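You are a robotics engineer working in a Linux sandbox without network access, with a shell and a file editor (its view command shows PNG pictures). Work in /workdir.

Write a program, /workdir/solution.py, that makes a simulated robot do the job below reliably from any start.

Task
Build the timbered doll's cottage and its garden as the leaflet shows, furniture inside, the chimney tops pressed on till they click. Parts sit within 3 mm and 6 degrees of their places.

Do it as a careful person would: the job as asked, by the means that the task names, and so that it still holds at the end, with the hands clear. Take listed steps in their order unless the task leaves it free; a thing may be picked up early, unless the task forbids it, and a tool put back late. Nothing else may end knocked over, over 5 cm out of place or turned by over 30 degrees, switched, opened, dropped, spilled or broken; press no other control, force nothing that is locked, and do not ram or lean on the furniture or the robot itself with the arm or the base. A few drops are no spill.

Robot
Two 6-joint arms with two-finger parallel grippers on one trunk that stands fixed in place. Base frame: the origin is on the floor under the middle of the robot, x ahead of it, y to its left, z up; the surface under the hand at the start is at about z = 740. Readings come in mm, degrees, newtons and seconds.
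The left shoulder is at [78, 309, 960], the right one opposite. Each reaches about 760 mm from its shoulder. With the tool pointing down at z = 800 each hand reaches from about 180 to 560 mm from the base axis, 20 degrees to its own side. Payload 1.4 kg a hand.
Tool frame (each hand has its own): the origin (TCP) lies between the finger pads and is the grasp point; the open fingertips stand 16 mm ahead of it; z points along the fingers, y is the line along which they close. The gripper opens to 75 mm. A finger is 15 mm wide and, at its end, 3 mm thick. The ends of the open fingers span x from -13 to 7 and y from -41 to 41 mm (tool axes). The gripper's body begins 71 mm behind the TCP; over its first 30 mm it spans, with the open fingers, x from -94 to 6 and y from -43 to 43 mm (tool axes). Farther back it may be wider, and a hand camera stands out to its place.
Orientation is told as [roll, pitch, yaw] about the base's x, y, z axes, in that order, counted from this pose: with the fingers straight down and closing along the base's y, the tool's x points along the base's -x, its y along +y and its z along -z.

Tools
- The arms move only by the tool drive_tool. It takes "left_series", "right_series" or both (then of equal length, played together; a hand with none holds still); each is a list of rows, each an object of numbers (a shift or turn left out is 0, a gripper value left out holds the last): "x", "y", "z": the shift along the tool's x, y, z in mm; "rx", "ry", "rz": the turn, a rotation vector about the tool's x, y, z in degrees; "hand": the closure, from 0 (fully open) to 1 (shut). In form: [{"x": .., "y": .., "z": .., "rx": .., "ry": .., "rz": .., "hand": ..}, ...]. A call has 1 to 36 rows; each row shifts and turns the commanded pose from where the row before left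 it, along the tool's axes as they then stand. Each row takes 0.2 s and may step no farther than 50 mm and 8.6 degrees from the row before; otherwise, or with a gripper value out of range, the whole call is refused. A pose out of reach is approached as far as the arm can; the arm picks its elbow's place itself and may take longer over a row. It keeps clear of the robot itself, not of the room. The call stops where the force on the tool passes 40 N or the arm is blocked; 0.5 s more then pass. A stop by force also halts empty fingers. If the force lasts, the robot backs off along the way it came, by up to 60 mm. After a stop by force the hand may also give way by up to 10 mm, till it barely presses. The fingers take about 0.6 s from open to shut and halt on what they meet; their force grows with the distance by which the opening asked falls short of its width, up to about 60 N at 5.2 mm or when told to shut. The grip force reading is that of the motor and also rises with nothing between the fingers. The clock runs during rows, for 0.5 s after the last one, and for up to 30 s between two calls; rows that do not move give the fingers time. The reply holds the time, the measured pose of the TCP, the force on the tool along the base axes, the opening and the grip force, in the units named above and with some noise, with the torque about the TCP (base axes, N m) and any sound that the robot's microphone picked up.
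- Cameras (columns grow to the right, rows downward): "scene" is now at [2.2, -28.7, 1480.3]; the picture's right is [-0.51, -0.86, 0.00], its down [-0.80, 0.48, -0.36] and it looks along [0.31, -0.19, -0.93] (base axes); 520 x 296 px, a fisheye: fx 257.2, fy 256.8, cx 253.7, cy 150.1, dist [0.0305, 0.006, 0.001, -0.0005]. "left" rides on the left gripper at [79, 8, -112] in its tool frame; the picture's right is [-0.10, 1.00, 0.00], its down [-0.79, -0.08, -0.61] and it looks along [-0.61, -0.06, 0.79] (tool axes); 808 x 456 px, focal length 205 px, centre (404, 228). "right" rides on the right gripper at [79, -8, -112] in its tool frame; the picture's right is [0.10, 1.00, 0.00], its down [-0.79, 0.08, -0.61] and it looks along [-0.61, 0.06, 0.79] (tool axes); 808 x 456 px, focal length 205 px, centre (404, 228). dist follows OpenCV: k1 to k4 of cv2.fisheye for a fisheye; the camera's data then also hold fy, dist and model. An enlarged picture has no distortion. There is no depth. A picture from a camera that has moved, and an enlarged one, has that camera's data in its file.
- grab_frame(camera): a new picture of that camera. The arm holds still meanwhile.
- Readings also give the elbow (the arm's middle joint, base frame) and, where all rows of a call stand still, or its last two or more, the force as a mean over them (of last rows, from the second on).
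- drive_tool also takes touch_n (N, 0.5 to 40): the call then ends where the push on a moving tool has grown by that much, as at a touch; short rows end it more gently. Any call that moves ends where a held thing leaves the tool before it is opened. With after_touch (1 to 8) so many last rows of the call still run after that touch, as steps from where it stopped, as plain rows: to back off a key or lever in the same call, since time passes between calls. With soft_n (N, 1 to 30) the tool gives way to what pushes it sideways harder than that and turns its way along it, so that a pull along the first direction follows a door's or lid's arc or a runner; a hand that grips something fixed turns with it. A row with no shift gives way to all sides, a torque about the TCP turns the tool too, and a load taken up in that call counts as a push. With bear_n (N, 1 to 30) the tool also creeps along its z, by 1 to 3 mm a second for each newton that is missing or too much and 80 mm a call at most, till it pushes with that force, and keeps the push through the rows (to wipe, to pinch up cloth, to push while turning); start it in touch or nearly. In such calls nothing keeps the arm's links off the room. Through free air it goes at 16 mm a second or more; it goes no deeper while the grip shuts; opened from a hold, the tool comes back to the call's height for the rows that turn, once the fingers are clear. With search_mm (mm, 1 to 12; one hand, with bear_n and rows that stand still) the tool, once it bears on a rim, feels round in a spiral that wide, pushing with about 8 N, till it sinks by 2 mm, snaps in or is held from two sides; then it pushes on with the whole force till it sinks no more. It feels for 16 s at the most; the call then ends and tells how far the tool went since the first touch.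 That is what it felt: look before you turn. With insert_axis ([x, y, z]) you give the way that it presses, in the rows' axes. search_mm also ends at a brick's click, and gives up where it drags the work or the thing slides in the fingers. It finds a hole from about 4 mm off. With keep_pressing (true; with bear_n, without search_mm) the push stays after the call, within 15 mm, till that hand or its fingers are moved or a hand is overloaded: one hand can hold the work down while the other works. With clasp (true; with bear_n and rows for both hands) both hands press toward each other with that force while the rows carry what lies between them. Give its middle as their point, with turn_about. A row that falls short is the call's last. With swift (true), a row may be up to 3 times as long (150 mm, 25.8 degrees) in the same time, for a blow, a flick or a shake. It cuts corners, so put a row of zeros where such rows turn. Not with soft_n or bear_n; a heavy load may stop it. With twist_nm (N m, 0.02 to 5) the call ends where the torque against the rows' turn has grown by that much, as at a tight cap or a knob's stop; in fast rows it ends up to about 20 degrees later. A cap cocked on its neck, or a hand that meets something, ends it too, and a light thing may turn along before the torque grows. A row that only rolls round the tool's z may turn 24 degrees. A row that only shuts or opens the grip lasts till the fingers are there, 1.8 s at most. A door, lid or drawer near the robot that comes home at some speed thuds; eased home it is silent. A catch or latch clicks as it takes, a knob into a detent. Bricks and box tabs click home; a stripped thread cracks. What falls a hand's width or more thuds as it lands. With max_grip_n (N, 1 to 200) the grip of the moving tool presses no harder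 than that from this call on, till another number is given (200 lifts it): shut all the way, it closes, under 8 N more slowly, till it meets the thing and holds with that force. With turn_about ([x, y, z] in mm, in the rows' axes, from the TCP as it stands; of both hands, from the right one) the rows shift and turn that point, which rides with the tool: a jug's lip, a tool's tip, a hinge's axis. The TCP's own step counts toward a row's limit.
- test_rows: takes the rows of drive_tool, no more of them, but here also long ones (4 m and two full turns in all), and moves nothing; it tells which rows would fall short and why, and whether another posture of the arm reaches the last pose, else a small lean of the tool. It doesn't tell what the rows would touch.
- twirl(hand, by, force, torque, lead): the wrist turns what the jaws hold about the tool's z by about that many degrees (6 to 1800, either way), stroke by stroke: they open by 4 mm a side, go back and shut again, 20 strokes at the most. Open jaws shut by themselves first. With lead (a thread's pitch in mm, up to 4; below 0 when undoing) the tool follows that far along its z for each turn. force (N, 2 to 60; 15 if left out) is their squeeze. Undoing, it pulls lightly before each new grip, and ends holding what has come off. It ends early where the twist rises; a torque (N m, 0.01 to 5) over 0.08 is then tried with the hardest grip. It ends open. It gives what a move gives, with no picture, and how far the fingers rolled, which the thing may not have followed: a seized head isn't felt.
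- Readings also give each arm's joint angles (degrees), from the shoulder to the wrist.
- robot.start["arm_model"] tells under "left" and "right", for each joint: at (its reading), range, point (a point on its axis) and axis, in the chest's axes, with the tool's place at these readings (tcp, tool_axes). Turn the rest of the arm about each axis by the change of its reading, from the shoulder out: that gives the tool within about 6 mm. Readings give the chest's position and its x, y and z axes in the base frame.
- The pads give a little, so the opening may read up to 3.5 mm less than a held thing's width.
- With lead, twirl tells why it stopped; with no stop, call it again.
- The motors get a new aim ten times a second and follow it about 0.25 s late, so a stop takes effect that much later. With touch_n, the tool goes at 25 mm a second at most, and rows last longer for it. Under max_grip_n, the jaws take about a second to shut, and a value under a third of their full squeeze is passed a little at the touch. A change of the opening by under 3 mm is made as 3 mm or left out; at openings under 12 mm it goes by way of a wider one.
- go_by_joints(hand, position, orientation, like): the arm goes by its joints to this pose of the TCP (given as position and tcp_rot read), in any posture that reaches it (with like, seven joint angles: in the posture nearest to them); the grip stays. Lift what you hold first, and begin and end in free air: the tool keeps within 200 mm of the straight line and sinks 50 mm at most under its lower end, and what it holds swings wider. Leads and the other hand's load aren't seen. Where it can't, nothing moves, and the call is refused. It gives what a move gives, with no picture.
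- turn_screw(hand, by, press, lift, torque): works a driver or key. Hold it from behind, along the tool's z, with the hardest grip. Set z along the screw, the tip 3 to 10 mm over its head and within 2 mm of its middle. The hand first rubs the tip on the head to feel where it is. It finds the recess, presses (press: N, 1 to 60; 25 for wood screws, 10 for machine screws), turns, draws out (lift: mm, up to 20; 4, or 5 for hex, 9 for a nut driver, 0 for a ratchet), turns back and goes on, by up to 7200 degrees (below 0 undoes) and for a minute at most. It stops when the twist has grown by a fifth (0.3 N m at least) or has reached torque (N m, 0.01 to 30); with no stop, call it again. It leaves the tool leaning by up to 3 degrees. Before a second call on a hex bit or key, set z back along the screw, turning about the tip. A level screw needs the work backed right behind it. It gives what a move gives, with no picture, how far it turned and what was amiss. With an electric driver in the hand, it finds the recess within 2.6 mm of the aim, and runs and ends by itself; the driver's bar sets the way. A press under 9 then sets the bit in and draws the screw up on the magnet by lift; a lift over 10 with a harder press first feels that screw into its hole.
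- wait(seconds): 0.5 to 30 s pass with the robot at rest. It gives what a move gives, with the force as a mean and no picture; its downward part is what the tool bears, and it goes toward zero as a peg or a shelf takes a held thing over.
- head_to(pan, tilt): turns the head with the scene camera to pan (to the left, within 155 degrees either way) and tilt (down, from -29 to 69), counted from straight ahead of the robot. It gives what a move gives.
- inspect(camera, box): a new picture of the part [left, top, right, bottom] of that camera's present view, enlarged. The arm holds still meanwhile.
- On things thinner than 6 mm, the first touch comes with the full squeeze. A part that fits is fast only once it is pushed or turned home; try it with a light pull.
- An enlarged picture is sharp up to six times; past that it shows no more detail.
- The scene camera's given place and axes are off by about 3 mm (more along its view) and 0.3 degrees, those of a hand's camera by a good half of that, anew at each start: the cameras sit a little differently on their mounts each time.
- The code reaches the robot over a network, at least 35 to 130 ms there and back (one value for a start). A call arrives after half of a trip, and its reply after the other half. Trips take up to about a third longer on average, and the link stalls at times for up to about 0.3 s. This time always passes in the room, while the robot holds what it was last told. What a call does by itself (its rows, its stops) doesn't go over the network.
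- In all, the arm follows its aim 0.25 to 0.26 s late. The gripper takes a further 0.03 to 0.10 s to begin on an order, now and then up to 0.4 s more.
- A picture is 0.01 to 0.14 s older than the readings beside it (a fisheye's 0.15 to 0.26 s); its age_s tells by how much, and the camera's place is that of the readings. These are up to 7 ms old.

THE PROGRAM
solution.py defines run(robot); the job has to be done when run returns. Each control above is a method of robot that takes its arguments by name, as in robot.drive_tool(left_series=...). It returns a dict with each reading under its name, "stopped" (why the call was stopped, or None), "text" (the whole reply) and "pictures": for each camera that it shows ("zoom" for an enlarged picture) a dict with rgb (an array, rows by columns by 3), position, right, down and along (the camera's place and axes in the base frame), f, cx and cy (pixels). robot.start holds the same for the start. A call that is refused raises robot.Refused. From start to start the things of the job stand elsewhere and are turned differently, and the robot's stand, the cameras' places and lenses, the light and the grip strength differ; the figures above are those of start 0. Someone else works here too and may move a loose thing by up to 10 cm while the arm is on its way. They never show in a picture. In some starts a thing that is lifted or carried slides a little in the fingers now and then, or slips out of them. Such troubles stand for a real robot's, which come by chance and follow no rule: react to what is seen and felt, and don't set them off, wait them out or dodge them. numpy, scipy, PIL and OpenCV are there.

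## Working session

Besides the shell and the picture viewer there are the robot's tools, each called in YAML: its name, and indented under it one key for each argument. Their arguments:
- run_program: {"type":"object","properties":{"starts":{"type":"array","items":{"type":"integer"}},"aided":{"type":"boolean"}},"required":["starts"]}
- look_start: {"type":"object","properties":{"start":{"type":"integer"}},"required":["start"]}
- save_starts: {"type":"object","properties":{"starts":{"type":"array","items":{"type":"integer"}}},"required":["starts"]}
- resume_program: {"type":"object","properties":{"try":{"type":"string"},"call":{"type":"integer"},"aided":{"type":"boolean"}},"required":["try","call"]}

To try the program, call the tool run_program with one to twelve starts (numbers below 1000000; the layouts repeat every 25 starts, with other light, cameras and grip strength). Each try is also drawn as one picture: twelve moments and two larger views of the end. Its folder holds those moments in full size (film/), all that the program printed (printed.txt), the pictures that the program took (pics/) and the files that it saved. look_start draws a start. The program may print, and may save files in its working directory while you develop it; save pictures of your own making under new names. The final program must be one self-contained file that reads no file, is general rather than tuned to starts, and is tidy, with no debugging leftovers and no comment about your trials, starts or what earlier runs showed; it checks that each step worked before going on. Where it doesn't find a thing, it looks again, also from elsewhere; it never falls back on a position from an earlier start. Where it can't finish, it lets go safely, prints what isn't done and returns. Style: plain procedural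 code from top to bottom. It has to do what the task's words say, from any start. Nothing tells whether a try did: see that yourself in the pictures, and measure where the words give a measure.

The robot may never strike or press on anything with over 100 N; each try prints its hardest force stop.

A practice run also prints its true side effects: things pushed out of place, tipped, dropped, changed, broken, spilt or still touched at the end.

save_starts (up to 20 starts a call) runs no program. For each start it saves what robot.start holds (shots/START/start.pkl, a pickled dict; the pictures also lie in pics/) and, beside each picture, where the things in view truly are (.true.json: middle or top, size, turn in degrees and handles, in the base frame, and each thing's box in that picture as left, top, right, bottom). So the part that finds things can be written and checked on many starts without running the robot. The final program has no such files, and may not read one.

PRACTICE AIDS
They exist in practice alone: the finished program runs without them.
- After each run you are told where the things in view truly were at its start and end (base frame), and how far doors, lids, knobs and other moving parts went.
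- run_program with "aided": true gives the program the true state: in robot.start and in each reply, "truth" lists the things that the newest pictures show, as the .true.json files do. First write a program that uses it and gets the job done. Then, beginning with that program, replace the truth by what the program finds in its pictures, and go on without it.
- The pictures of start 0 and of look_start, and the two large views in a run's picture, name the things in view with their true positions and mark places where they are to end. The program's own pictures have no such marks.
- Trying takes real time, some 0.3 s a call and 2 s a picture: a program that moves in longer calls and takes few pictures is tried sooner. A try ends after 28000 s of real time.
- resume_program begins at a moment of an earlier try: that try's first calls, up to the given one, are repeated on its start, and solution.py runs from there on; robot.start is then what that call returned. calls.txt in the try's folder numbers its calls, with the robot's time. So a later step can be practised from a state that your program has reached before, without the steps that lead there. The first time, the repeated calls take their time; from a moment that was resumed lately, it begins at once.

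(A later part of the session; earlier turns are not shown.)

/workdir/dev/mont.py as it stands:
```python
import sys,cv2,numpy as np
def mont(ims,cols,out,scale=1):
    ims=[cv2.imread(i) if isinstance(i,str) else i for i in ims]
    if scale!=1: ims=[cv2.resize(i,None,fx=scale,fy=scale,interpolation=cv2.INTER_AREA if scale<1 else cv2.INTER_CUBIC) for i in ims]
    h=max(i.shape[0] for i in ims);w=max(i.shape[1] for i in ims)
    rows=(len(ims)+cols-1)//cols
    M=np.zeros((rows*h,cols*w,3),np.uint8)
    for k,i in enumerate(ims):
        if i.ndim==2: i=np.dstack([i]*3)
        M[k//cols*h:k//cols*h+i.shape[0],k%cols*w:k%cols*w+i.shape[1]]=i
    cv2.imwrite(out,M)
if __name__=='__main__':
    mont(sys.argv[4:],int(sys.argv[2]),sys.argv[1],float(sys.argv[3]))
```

```bash
cd /workdir && ls -la . src dev && wc -l src/*.py dev/lib.py dev/debug.py
```

```text
.:
total 52
drwxr-xr-x  9 agent agent 4096 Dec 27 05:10 .
drwxr-xr-x 22 root  root  4096 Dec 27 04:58 ..
drwxr-xr-x  3 agent agent 4096 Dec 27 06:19 dev
drwxr-xr-x  2 agent agent 4096 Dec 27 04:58 pics
drwxr-xr-x 33 agent agent 4096 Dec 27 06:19 runs
drwxr-xr-x 22 agent agent 4096 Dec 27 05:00 shots
-rw-r--r--  1 agent agent  112 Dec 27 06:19 solution.py
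drwxr-xr-x  2 agent agent 4096 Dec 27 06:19 src
drwxr-xr-x  3 agent agent 4096 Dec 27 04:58 start0
-rw-r--r--  1 agent agent  613 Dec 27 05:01 tab.py
drwxr-xr-x  2 agent agent 4096 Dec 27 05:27 v

dev:
total 403460
drwxr-xr-x 3 agent agent      4096 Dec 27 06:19 .
drwxr-xr-x 9 agent agent      4096 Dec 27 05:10 ..
-rw-r--r-- 1 agent agent     11208 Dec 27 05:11 D.pkl
-rw-r--r-- 1 agent agent      1242 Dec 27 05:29 OFF.pkl
-rw-r--r-- 1 agent agent      1179 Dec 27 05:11 P.pkl
-rw-r--r-- 1 agent agent       662 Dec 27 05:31 Pf.pkl
-rw-r--r-- 1 agent agent 413015414 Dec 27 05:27 V5d.pkl
drwxr-xr-x 2 agent agent      4096 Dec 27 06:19 __pycache__
-rw-r--r-- 1 agent agent      3114 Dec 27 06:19 debug.py
-rw-r--r-- 1 agent agent      3351 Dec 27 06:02 exp.py
-rw-r--r-- 1 agent agent      2359 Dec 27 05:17 explore.py
-rw-r--r-- 1 agent agent       497 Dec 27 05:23 f1.py
-rw-r--r-- 1 agent agent      1293 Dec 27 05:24 f2.py
-rw-r--r-- 1 agent agent      2264 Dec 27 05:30 f3.py
-rw-r--r-- 1 agent agent      2518 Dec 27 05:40 f4.py
-rw-r--r-- 1 agent agent      1309 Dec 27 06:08 f5.py
-rw-r--r-- 1 agent agent       292 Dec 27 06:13 f6.py
-rw-r--r-- 1 agent agent      1155 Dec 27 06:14 f7.py
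-rw-r--r-- 1 agent agent      2450 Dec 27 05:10 fitmodel.py
-rw-r--r-- 1 agent agent      2026 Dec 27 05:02 kin.py
-rw-r--r-- 1 agent agent      3339 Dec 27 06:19 lib.py
-rw-r--r-- 1 agent agent      2324 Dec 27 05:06 mini.py
-rw-r--r-- 1 agent agent       664 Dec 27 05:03 mont.py
-rw-r--r-- 1 agent agent      9549 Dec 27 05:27 pmodel.py
-rw-r--r-- 1 agent agent       443 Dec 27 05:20 show.py
-rw-r--r-- 1 agent agent       409 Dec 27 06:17 t.py
-rw-r--r-- 1 agent agent      1152 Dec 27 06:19 world.py

src:
total 136
drwxr-xr-x 2 agent agent  4096 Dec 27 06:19 .
drwxr-xr-x 9 agent agent  4096 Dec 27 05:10 ..
-rw-r--r-- 1 agent agent  5910 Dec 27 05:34 a_geom.py
-rw-r--r-- 1 agent agent 13617 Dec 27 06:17 b_kit.py
-rw-r--r-- 1 agent agent 11750 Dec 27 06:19 c_see.py
-rw-r--r-- 1 agent agent  7871 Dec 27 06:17 d_arm.py
-rw-r--r-- 1 agent agent  6259 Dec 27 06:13 e_plan.py
-rw-r--r-- 1 agent agent 17818 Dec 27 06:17 e_route.py
-rw-r--r-- 1 agent agent  4405 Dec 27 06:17 f_move.py
-rw-r--r-- 1 agent agent  8447 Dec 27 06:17 g_look.py
-rw-r--r-- 1 agent agent 16316 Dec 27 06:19 h_find.py
-rw-r--r-- 1 agent agent 12929 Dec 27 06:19 i_work.py
-rw-r--r-- 1 agent agent  2957 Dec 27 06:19 y_run.py
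   171 src/a_geom.py
   238 src/b_kit.py
   236 src/c_see.py
   164 src/d_arm.py
   147 src/e_plan.py
   319 src/e_route.py
   108 src/f_move.py
   164 src/g_look.py
   283 src/h_find.py
   276 src/i_work.py
    78 src/y_run.py
    45 dev/lib.py
    49 dev/debug.py
  2278 total
```

```bash
cd /workdir && cat src/a_geom.py src/b_kit.py
```

```text
import cv2
import numpy as np
from scipy.spatial import ConvexHull
from scipy.spatial.transform import Rotation

# ---------------------------------------------------------------------------
# Poses: 4 x 4 matrices, millimetres; angles in degrees unless named otherwise
# ---------------------------------------------------------------------------

DOWN = np.diag([-1.0, 1.0, -1.0])
X, Y, Z = np.eye(3)


def unit(v):
    v = np.asarray(v, float)
    return v / (np.linalg.norm(v, axis=-1, keepdims=True) + 1e-12)


def rodrigues(radians):
    return cv2.Rodrigues(np.array(radians, float))[0]


def turn(axis, degrees):
    return rodrigues(unit(axis) * np.radians(degrees))


def rotvec(R):
    return Rotation.from_matrix(R).as_rotvec()


def pose(p=(0, 0, 0), R=None):
    T = np.eye(4)
    T[:3, 3] = p
    if R is not None:
        T[:3, :3] = R
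    return T


def flat_pose(x, y, z=0.0, yaw=0.0):
    return pose((x, y, z), turn(Z, yaw))


def inverse(T):
    return pose(-T[:3, :3].T @ T[:3, 3], T[:3, :3].T)


def apply(T, points):
    return np.asarray(points, float) @ T[:3, :3].T + T[:3, 3]


def shifted(T, shift):
    return pose(T[:3, 3] + shift, T[:3, :3])


def turned(T, R, about):
    return pose(about + R @ (T[:3, 3] - about), R @ T[:3, :3])


def nudged(T, twist):
    """T moved by a twist: a shift and a turn in radians about its own origin."""
    return pose(T[:3, 3] + twist[:3], rodrigues(twist[3:]) @ T[:3, :3])


def twist_between(A, B):
    """The twist that takes pose A to pose B."""
    return np.r_[B[:3, 3] - A[:3, 3], rotvec(B[:3, :3] @ A[:3, :3].T)]


def gap(A, B):
    """Distance and angle between two poses."""
    d = twist_between(A, B)
    return np.linalg.norm(d[:3]), np.degrees(np.linalg.norm(d[3:]))


def yaw_of(T):
    return np.degrees(np.arctan2(T[1, 0], T[0, 0]))


def angle_between(a, b):
    return np.degrees(np.arccos(np.clip(unit(a) @ unit(b), -1, 1)))


# ---------------------------------------------------------------------------
# Shapes: unions of coloured convex solids
# ---------------------------------------------------------------------------

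MAX_PLANES = 26


def solid(points, colour, smooth=False):
    """The convex hull of points, as planes and edges."""
    points = np.asarray(points, float)
    hull = ConvexHull(points)
    planes = []
    for plane in hull.equations:
        if not any(np.abs(plane - known).max() < 1e-4 for known in planes):
            planes.append(plane)
    edges = []
    for i, neighbours in enumerate(hull.neighbors):
        for j in neighbours[neighbours > i]:
            a, b = hull.equations[i, :3], hull.equations[j, :3]
            if a @ b < 0.9999:
                ends = np.intersect1d(hull.simplices[i], hull.simplices[j])
                edges.append((points[ends[0]], points[ends[1]], a, b, smooth and a @ b > 0.8))
    planes += [planes[0]] * (MAX_PLANES - len(planes))
    return {"points": points[hull.vertices], "planes": np.array(planes), "edges": edges,
            "colour": np.array(colour, float)}


def block(x0, x1, y0, y1, z0, z1, colour):
    return solid([(x, y, z) for x in (x0, x1) for y in (y0, y1) for z in (z0, z1)], colour)


def box(x, y, dx, dy, z0, z1, colour):
    return block(x - dx / 2, x + dx / 2, y - dy / 2, y + dy / 2, z0, z1, colour)


def circle(x, y, z, radius, n=20):
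    a = np.arange(n) * 2 * np.pi / n
    return np.c_[x + radius * np.cos(a), y + radius * np.sin(a), np.full(n, z)]


def cone(x, y, r0, r1, z0, z1, colour, n=20):
    return solid(np.r_[circle(x, y, z0, r0, n), circle(x, y, z1, r1, n)], colour, True)


def disc(x, y, radius, z0, z1, colour, n=20):
    return cone(x, y, radius, radius, z0, z1, colour, n)


def ring(x, y, inner, outer, z0, z1, colour, n=16):
    rims = [circle(x, y, z, r, n) for z in (z0, z1) for r in (inner, outer)]
    return [solid([rim[k] for rim in rims for k in (i - 1, i)], colour, True) for i in range(n)]


def frame(x, y, dx, dy, wall, z0, z1, colour):
    """Four walls around a pocket of dx by dy."""
    return ([box(x + s * (dx + wall) / 2, y, wall, dy + 2 * wall, z0, z1, colour) for s in (-1, 1)]
            + [box(x, y + s * (dy + wall) / 2, dx, wall, z0, z1, colour) for s in (-1, 1)])


def skin(solids, spacing):
    """Points all over the surface of solids, their corners among them."""
    found = [s["points"] for s in solids]
    for s in solids:
        for a, b, c in s["points"][ConvexHull(s["points"]).simplices]:
            n = int(2 * max(np.linalg.norm(b - a), np.linalg.norm(c - a)) / spacing) + 1
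            u, v = np.mgrid[:n + 1, :n + 1].reshape(2, -1, 1) / n
            found.append((a + u * (b - a) + v * (c - a))[(u + v)[:, 0] < 1.001])
    points = np.concatenate(found)
    return points[np.unique(np.round(points / spacing), axis=0, return_index=True)[1]]


def shape(solids, spacing=1.5):
    """Packs solids into arrays, with sample points along their edges."""
    samples = []
    for s in solids:
        for a, b, n0, n1, smooth in s["edges"]:
            length = np.linalg.norm(b - a)
            count = max(1, int(length / spacing))
            for k in range(count if length > 0.8 else 0):
                samples.append(np.r_[a + (b - a) * (k + 0.5) / count, (b - a) / length, n0, n1,
                                     smooth, length / count, (k * 0.618 + len(samples) // 97 * 0.37) % 1])
    samples = np.array(samples)
    low = np.array([s["points"].min(0) for s in solids])
    high = np.array([s["points"].max(0) for s in solids])
    return {"planes": np.array([s["planes"] for s in solids]), "low": low, "high": high,
            "colours": np.array([s["colour"] for s in solids]),
            "points": np.concatenate([s["points"] for s in solids]),
            "at": samples[:, :3], "along": samples[:, 3:6], "sides": samples[:, 6:12].reshape(-1, 2, 3),
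            "smooth": samples[:, 12] > 0, "length": samples[:, 13], "lot": samples[:, 14]}


# ---------------------------------------------------------------------------
# The kit. Its frame lies on the mat under the middle of the cottage, x to the
# back, y to the left. A part's frame lies in the middle of its underside.
# ---------------------------------------------------------------------------

GRASS, PINE, STONE, OAK = (103, 130, 60), (190, 152, 96), (172, 161, 137), (86, 60, 40)
MAT, EARTH, BRASS, PLASTER = (139, 116, 92), (113, 92, 68), (155, 108, 32), (258, 244, 205)
BEAM, RED, GLASS, BRICK = (101, 70, 43), (197, 87, 63), (110, 130, 140), (183, 105, 75)
SLATE, TILE, PINK, CLAY = (119, 119, 122), (188, 102, 74), (216, 151, 151), (203, 121, 79)
LEAF, BARK, CASK, BLUE = (90, 123, 67), (84, 58, 39), (150, 104, 64), (80, 96, 124)
WHITE, CAP, SOOT, STEEL = (225, 210, 184), (163, 150, 127), (58, 50, 42), (85, 85, 82)
TABLE = (215, 203, 180)
MASK = (-1, -1, -1)  # the colour of what pictures are not asked about

TABLE_Z, LAWN_Z, POST_Z = -9.0, 13.6, 71.6
LOFT_Z = POST_Z + 5
ROOF_Z = 71.0
STUB_Z = ROOF_Z + 69.4
CAP_Z = STUB_Z + 24
MAT_BOX = (-254.0, 65.7, -389.6, 389.6)
TABLE_FRONT = -290.0


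def lathe(profile, colour):
    """A turned shape from pairs of radius and height."""
    return [cone(0, 0, a[0], b[0], a[1], b[1], colour) for a, b in zip(profile, profile[1:])]


def prism(outline, x0, x1, colour):
    return solid([(x, y, z) for x in (x0, x1) for y, z in outline], colour)


def painted(y0, y1, z0, z1, colour):
    return block(-2.1, 2.1, y0, y1, z0, z1, colour)


def foot(dx, dy, inset, height, colour):
    """The bevelled lower end of a part."""
    return solid([(a * (dx / 2 - less), b * (dy / 2 - less), z) for a in (-1, 1) for b in (-1, 1)
                  for less, z in ((inset, 0), (0, height))], colour)


def wall_solids(length, studs=(), sill=True):
    end = length / 2 - 3.5
    return ([box(0, 0, 4, length, 2, 57.6, PLASTER), foot(4, length, 1, 2, PLASTER), painted(-end, end, 52, 56, BEAM)]
            + [painted(-end, end, z, z + 4, BEAM) for z in (2, 16) if sill]
            + [painted(y - 1.9, y + 1.9, 6, 52, BEAM) for y in studs])


def gable_solids():
    return [prism([(-41, 8), (41, 8), (0, 49)], -2, 2, PLASTER), box(0, 0, 4, 60, 0, 8, PLASTER),
            painted(-14, 14, 30.8, 34, BEAM), painted(-37, 37, 8, 11.4, BEAM)]


def fence_solids():
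    outline = [(-2.1, 8), (2.1, 8), (-2.1, 26), (2.1, 26), (0, 29)]
    return ([box(0, 0, 4, 62, 0, 8, WHITE), box(0, 0, 2.5, 60, 18, 21.5, WHITE)]
            + [prism([(7 * k + y, z) for y, z in outline], -2, 2, WHITE) for k in range(-4, 5)])


def loft_solids():
    solids = [box(0, 0, 96, 156, 0, 5, PINE), box(0, 0, 40, 5, 5, 29, PLASTER)] + frame(0, 33, 22, 38, 3, 5, 8, BLUE)
    for y in (-70, 70):
        solids += [box(0, y + s * 3.95, 61.2, 3.1, 5, 13, OAK) for s in (-1, 1)]
        solids += [solid([(s * x, y + dy, z) for dy in (-5.5, 5.5)
                          for x, z in ((30.6, 5), (45, 5), (45, 7.5), (39.5, 13), (30.6, 13))], OAK) for s in (-1, 1)]
    return solids


def roof_solids():
    slabs = [solid([(s * x, y, z) for y in (-82, 82) for x, z in ((57.4, 2.4), (55, 0), (0, 59.6), (0, 54.8))], SLATE)
             for s in (-1, 1)]
    peg = [(a * w, b * w - 48, z) for a in (-1, 1) for b in (-1, 1) for w, z in ((5, 69.4), (5, 76), (3.8, 78))]
    return slabs + [box(0, 0, 8, 163.2, 55.6, 68, TILE), box(0, -48, 20, 22, 49.6, 69.4, BRICK), solid(peg, PINE)]


def chimney_solids():
    pegs = [cone(0, y, 2.5, r, z0, z1, PINE, 12) for y in (-10, 10) for r, z0, z1 in ((2.5, 24, 29.4), (1.5, 29.4, 31))]
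    return [box(0, 0, 20, 22, 0, 20, BRICK), box(0, 0, 22, 34, 20, 24, CAP)] + pegs


def post_solids():
    solids = []
    for sx in (-1, 1):
        for sy in (-1, 1):
            pieces = ((-2.5, 6, -2.5, 6), (-6, -2.5, 2.5, 6), (2.5, 6, -6, -2.5), (-6, -2.5, -6, -2.5))
            solids += [block(sx * (40 + a), sx * (40 + b), sy * (70 + c), sy * (70 + d), LAWN_Z, POST_Z, OAK)
                       for a, b, c, d in pieces]
            solids.append(disc(sx * 40, sy * 70, 2, POST_Z, POST_Z + 4, BRASS, 12))
        solids += [box(x, sx * 20, dx, dy, LAWN_Z, POST_Z, OAK)
                   for x, dx, dy in ((-44.25, 3.5, 12), (-40, 5, 5), (-35.75, 3.5, 12))]
    return solids


def garden_solids():
    z = LAWN_Z
    return ([box(-28, 0, 170, 250, 0, z - 0.1, GRASS), box(0, 0, 80, 140, z - 0.1, z, PINE),
             block(-112, -44, -11, 11, z - 0.1, z, STONE)]
            + frame(15, 28, 20, 44, 3, z, z + 4, OAK) + frame(0, -41, 38, 18, 3, z, z + 4, STONE)
            + frame(-100, 52, 4.7, 64.3, 3.6, z, z + 8, STONE) + frame(-100, -52, 4.7, 64.3, 3.6, z, z + 8, STONE)
            + ring(-36, -103, 10.9, 14.2, z, z + 4, STONE) + ring(-28, 106.2, 3.9, 8.4, z, z + 11.6, EARTH))


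def holder_solids(x, y, length, height):
    end = length / 2 + 7
    return ([box(x + s * 5.3, y, 5.8, 2 * end, 0, height, PINE) for s in (-1, 1)]
            + [box(x, y + s * (end - 3), 4.8, 6, 0, height, PINE) for s in (-1, 1)])


def kind(solids, faces, turns=(0, 180)):
    """A kind of part. Faces are what the pads may take: the axis they close along and a box.

    Turns are those about z that leave it the same; a turned part has none listed.
    """
    form = shape(solids)
    size = np.ptp(form["points"], axis=0).max()
    volumes = [ConvexHull(s["points"]).volume for s in solids]
    return {"shape": form, "skin": skin(solids, max(2.5, size / 25)), "size": size, "turns": turns,
            "centre": (form["points"].min(0) + form["points"].max(0)) / 2,
            "middle": np.average([s["points"].mean(0) for s in solids], 0, volumes),
            "faces": [(axis, np.reshape(b, (3, 2))) for axis, b in faces]}


def wall_kind(solids, length):
    return kind(solids, [(axis, (-2, 2, -length / 2, length / 2, 0, 57.6)) for axis in (0, 2)])


KINDS = {
    "stair": kind([block(-9, 9, 6 * k - 21, 21, 7 * k, 7 * k + 7, PINE) for k in range(7)],
                  [(0, (-9, 9, -21, 21, 0, 49)), (1, (-9, 9, 15, 21, 42, 49)), (1, (-9, 9, -21, 21, 0, 7)),
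                   (2, (-9, 9, 15, 21, 0, 49))], (0,)),
    "fireplace": kind([box(0, 0, 36, 16, 0, 22.5, BRICK), box(0, 0, 36.4, 16.4, 22.5, 26.3, OAK),
                       box(0, 0, 24, 16, 26.3, 46, BRICK), box(0, 0, 20, 16.2, 3.7, 19, SOOT)],
                      [(1, (-12, 12, -8, 8, 0, 46)), (0, (-12, 12, -8, 8, 26.3, 46)), (0, (-18, 18, -8, 8, 0, 26.3)),
                       (2, (-12, 12, -8, 8, 0, 46))]),
    "side wall": wall_kind(wall_solids(74, (-12, 12)), 74),
    "long wall": wall_kind(wall_solids(134, (-48, -24, 0, 24, 48)), 134),
    "door": wall_kind(wall_solids(34, sill=False) + [painted(-11, 11, 0, 46.1, RED)], 34),
    "window": wall_kind(wall_solids(44) + [painted(-8.4, 8.4, 26.6, 43, GLASS)], 44),
    "loft": kind(loft_solids(), [(1, (-20, 20, -2.5, 2.5, 5, 29)), (2, (-48, 48, -60, 60, 0, 5))], (0,)),
    "cot": kind([block(-10, 10, -18, 15.6, 0, 8, OAK), block(-10, 10, 15.6, 18, 0, 17, OAK),
                 block(-6.8, 6.8, 7.4, 14.7, 8, 11.5, WHITE), block(-9.4, 9.4, -17.3, 6, 8, 11.7, PINK)],
                [(0, (-10, 10, -18, 18, 0, 10)), (1, (-10, 10, -18, 18, 0, 8)), (1, (-10, 10, 15.6, 18, 10, 17)),
                 (2, (-9, 9, -17, 6, 0, 11.7))], (0,)),
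    "gable": kind(gable_solids(), [(0, (-2, 2, -41, 41, 0, 49)), (1, (-2, 2, -30, 30, 0, 8)), (2, (-2, 2, -3, 3, 0, 49))]),
    "roof": kind(roof_solids(), [(0, (-4, 4, -37, 81, 56, 68)), (1, (-5, 5, -53, -43, 69.4, 76)),
                                 (1, (-10, 10, -59, -37, 52, 69.4)), (0, (-10, 10, -59, -37, 52, 69.4))], (0,)),
    "chimney": kind(chimney_solids(), [(0, (-11, 11, -17, 17, 10, 24)), (1, (-11, 11, -17, 17, 10, 24)),
                                       (0, (-10, 10, -11, 11, 0, 20)), (1, (-10, 10, -11, 11, 0, 20))]),
    "pot": kind(lathe([(6, 0), (6, 2), (5.5, 3), (5.25, 12), (6, 13), (6, 15)], CLAY) + [disc(0, 0, 4, 15, 15.1, SOOT)],
                [(0, (-6, 6, -1, 1, 0, 15))], ()),
    "barrel": kind(lathe([(9.3, 0), (10.6, 8.7), (10.6, 16.3), (9.3, 25)], CASK), [(0, (-10.6, 10.6, -1, 1, 5, 20))], ()),
    "tree": kind(lathe([(1.9, 0), (3.5, 2.5), (3.5, 36.5)], BARK)
                 + lathe([(5, 36.5), (13.1, 41.5), (16.1, 53), (13.2, 64.5), (4.9, 70.6)], LEAF),
                 [(0, (-3.5, 3.5, -1, 1, 3, 36)), (0, (-16.1, 16.1, -1, 1, 48, 58))], ()),
    "fence": kind(fence_solids(), [(0, (-2, 2, -31, 31, 0, 27)), (1, (-2, 2, -31, 31, 0, 8)), (2, (-2, 2, -29, 29, 0, 29))]),
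}

# The leaflet's steps in order: the kind of part, its place, and how deep it is sunk into what takes it.
STEPS = [
    ("stair", flat_pose(15, 28, LAWN_Z), 4), ("fireplace", flat_pose(0, -41, LAWN_Z), 4),
    ("long wall", flat_pose(40, 0, LAWN_Z), 58),
    ("side wall", flat_pose(0, -70, LAWN_Z, 90), 58), ("side wall", flat_pose(0, 70, LAWN_Z, 90), 58),
    ("door", flat_pose(-40, 0, LAWN_Z), 58),
    ("window", flat_pose(-40, -45, LAWN_Z), 58), ("window", flat_pose(-40, 45, LAWN_Z), 58),
    ("loft", flat_pose(0, 0, POST_Z), 4),
    ("cot", flat_pose(0, 33, LOFT_Z), 3),
    ("gable", flat_pose(0, 70, LOFT_Z, 90), 8), ("gable", flat_pose(0, -70, LOFT_Z, 90), 8),
    ("roof", flat_pose(0, 0, ROOF_Z), 6),
    ("chimney", flat_pose(0, -48, STUB_Z), 8.6),
    ("pot", flat_pose(0, -38, CAP_Z), 7), ("pot", flat_pose(0, -58, CAP_Z), 7),
    ("barrel", flat_pose(-36, -103, LAWN_Z), 4), ("tree", flat_pose(-28, 106.2, LAWN_Z), 11.6),
    ("fence", flat_pose(-100, 52, LAWN_Z), 8), ("fence", flat_pose(-100, -52, LAWN_Z), 8),
]
BEARERS = {"cot": "loft", "gable": "loft", "roof": "loft", "chimney": "roof", "pot": "chimney"}
CLICKING = ("chimney", "pot")

# The holders that are fixed to the mat: what they are made for, their place, the slot's length and depth.
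HOLDERS = [("long wall", 33.6, 232, 134, 13), ("side wall", -70.4, 200, 74, 13), ("side wall", -18.4, 200, 74, 13),
           ("door", -18.4, 320, 34, 13), ("window", -70.4, 320, 44, 13), ("window", -122.4, 182, 44, 13),
           ("gable", -126.4, -215, 60, 7.8), ("gable", -74.4, -215, 60, 7.8),
           ("fence", -156.4, 55, 62, 9.8), ("fence", -156.4, -55, 62, 9.8)]

FIXED = ([(shape(solids), np.eye(4)) for solids in
          [garden_solids(), post_solids(), [block(*MAT_BOX, TABLE_Z, 0, MAT)],
           [box(-216.5, 45, 20, 20, 0, 14, PINE), disc(-216.5, 45, 4, 14, 14.1, OAK)]]
          + [holder_solids(*holder[1:]) for holder in HOLDERS]])


# ---------------------------------------------------------------------------
# The robot's own shape
# ---------------------------------------------------------------------------

# Sections of a finger: z, its rear edge and its thickness. The front edge is straight.
FINGER = [(16, -5, 1.9), (8, -13, 3.2), (-4, -23.5, 5.2), (-16, -33.5, 8.5), (-30, -47.5, 14.5),
          (-42, -62, 19.5), (-52, -90, 23.5), (-62, -94, 23.5)]
FINGER_FRONT = 6.3


def finger_solids(side, colour, grow=0.0):
    sections = [[(x, side * y, z + grow) for x in (rear - grow, FINGER_FRONT + grow) for y in (-grow, thick + grow)]
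                for z, rear, thick in FINGER]
    return [solid(a + b, colour) for a, b in zip(sections, sections[1:])] + [
        block(-94, FINGER_FRONT, 0, side * 24, -70, -62, colour)]


PALM = [block(-96, 7, -44, 44, -84, -61, MASK), disc(-44, 0, 31, -175, -84, MASK, 12),
        block(-96, -72, -16, 16, -105, -84, MASK), block(-15, 75, -14, 14, -126, -114, MASK),
        block(70, 102, -23, 23, -135, -102, MASK)]
LINKS = [block(-42, 42, -45, 45, 60, 309, MASK), block(-55, 55, -45, 45, -45, 292, MASK),
         block(-88, 35, -42, 42, -38, 106, MASK)]
WRIST = np.array([-44, 0, -166.3])

FINGER_SHAPES = [shape(finger_solids(side, STEEL)[:-1]) for side in (-1, 1)]
FINGER_MASKS = [shape(finger_solids(side, MASK, 0.7), 50) for side in (-1, 1)]
PALM_MASK, LINK_MASKS = shape(PALM, 50), [shape([link], 50) for link in LINKS]
FINGER_SKIN = np.r_[skin(finger_solids(1, MASK)[:3], 2.5), skin(finger_solids(1, MASK)[3:], 7)]
PALM_SKIN, LINK_SKINS = skin(PALM, 16), [skin([link], 40) for link in LINKS]
HAND_CORNERS = np.array([[x, side * y, z, 1] for side in (-1, 1) for x, y, z in
                         ((6, 4, 16), (-5, 4, 16), (-94, 40, -58), (100, 22, -104), (-44, 45, -200))])
FINGER_SWEEP = np.concatenate([skin(finger_solids(1, MASK)[k:k + 2], spacing) for k, spacing in ((0, 3.5), (2, 7), (4, 11))])
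FINGER_SWEEP[:, 1] += np.where(FINGER_SWEEP[:, 1] > 0.5, 3, 0.1)
FINGER_SWEEP = np.r_[FINGER_SWEEP, FINGER_SWEEP * [1, -1, 1]]
PALM_SWEEP = np.r_[PALM_SKIN, skin(PALM, 40) - 35 * Z]
HAND_OUTLINE = np.array([(x, side * y, z) for side in (-1, 1) for z in (16, 10, 4, -3, -10, -18, -27, -38, -50, -62)
                         for x in np.linspace(np.interp(z, *np.array(FINGER)[::-1, :2].T), FINGER_FRONT, 3)
                         for y in (0.1, 6 + np.interp(z, *np.array(FINGER)[::-1, ::2].T))]
                        + [(x, y, z) for x, z in ((-96, -84), (-75, -175), (7, -84), (102, -102), (102, -135), (60, -114)) for y in (-20, 20)])

# Where the arms must not go: the table, the leaning leaflet behind the mat, and the room's right side.
EASEL = solid([(x, y, z) for y in (-290, 290) for x, z in ((78, TABLE_Z), (240, 270), (400, 270), (400, TABLE_Z))], MASK)
LEAFLET = shape([EASEL], 999)
ROOM = shape([block(TABLE_FRONT, 900, -900, 900, -200, TABLE_Z, MASK), block(-900, 900, -900, -665, -200, 900, MASK), EASEL], 999)
# The robot's platform and the mast of its head, in the base frame.
PLATFORM = (160, 146)  # how far ahead it ends, and how high it stands over the mat
TRUNK = shape([block(-300, 160, -420, 420, 500, 895, MASK), block(-300, 40, -70, 70, 895, 1600, MASK)], 999)
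```

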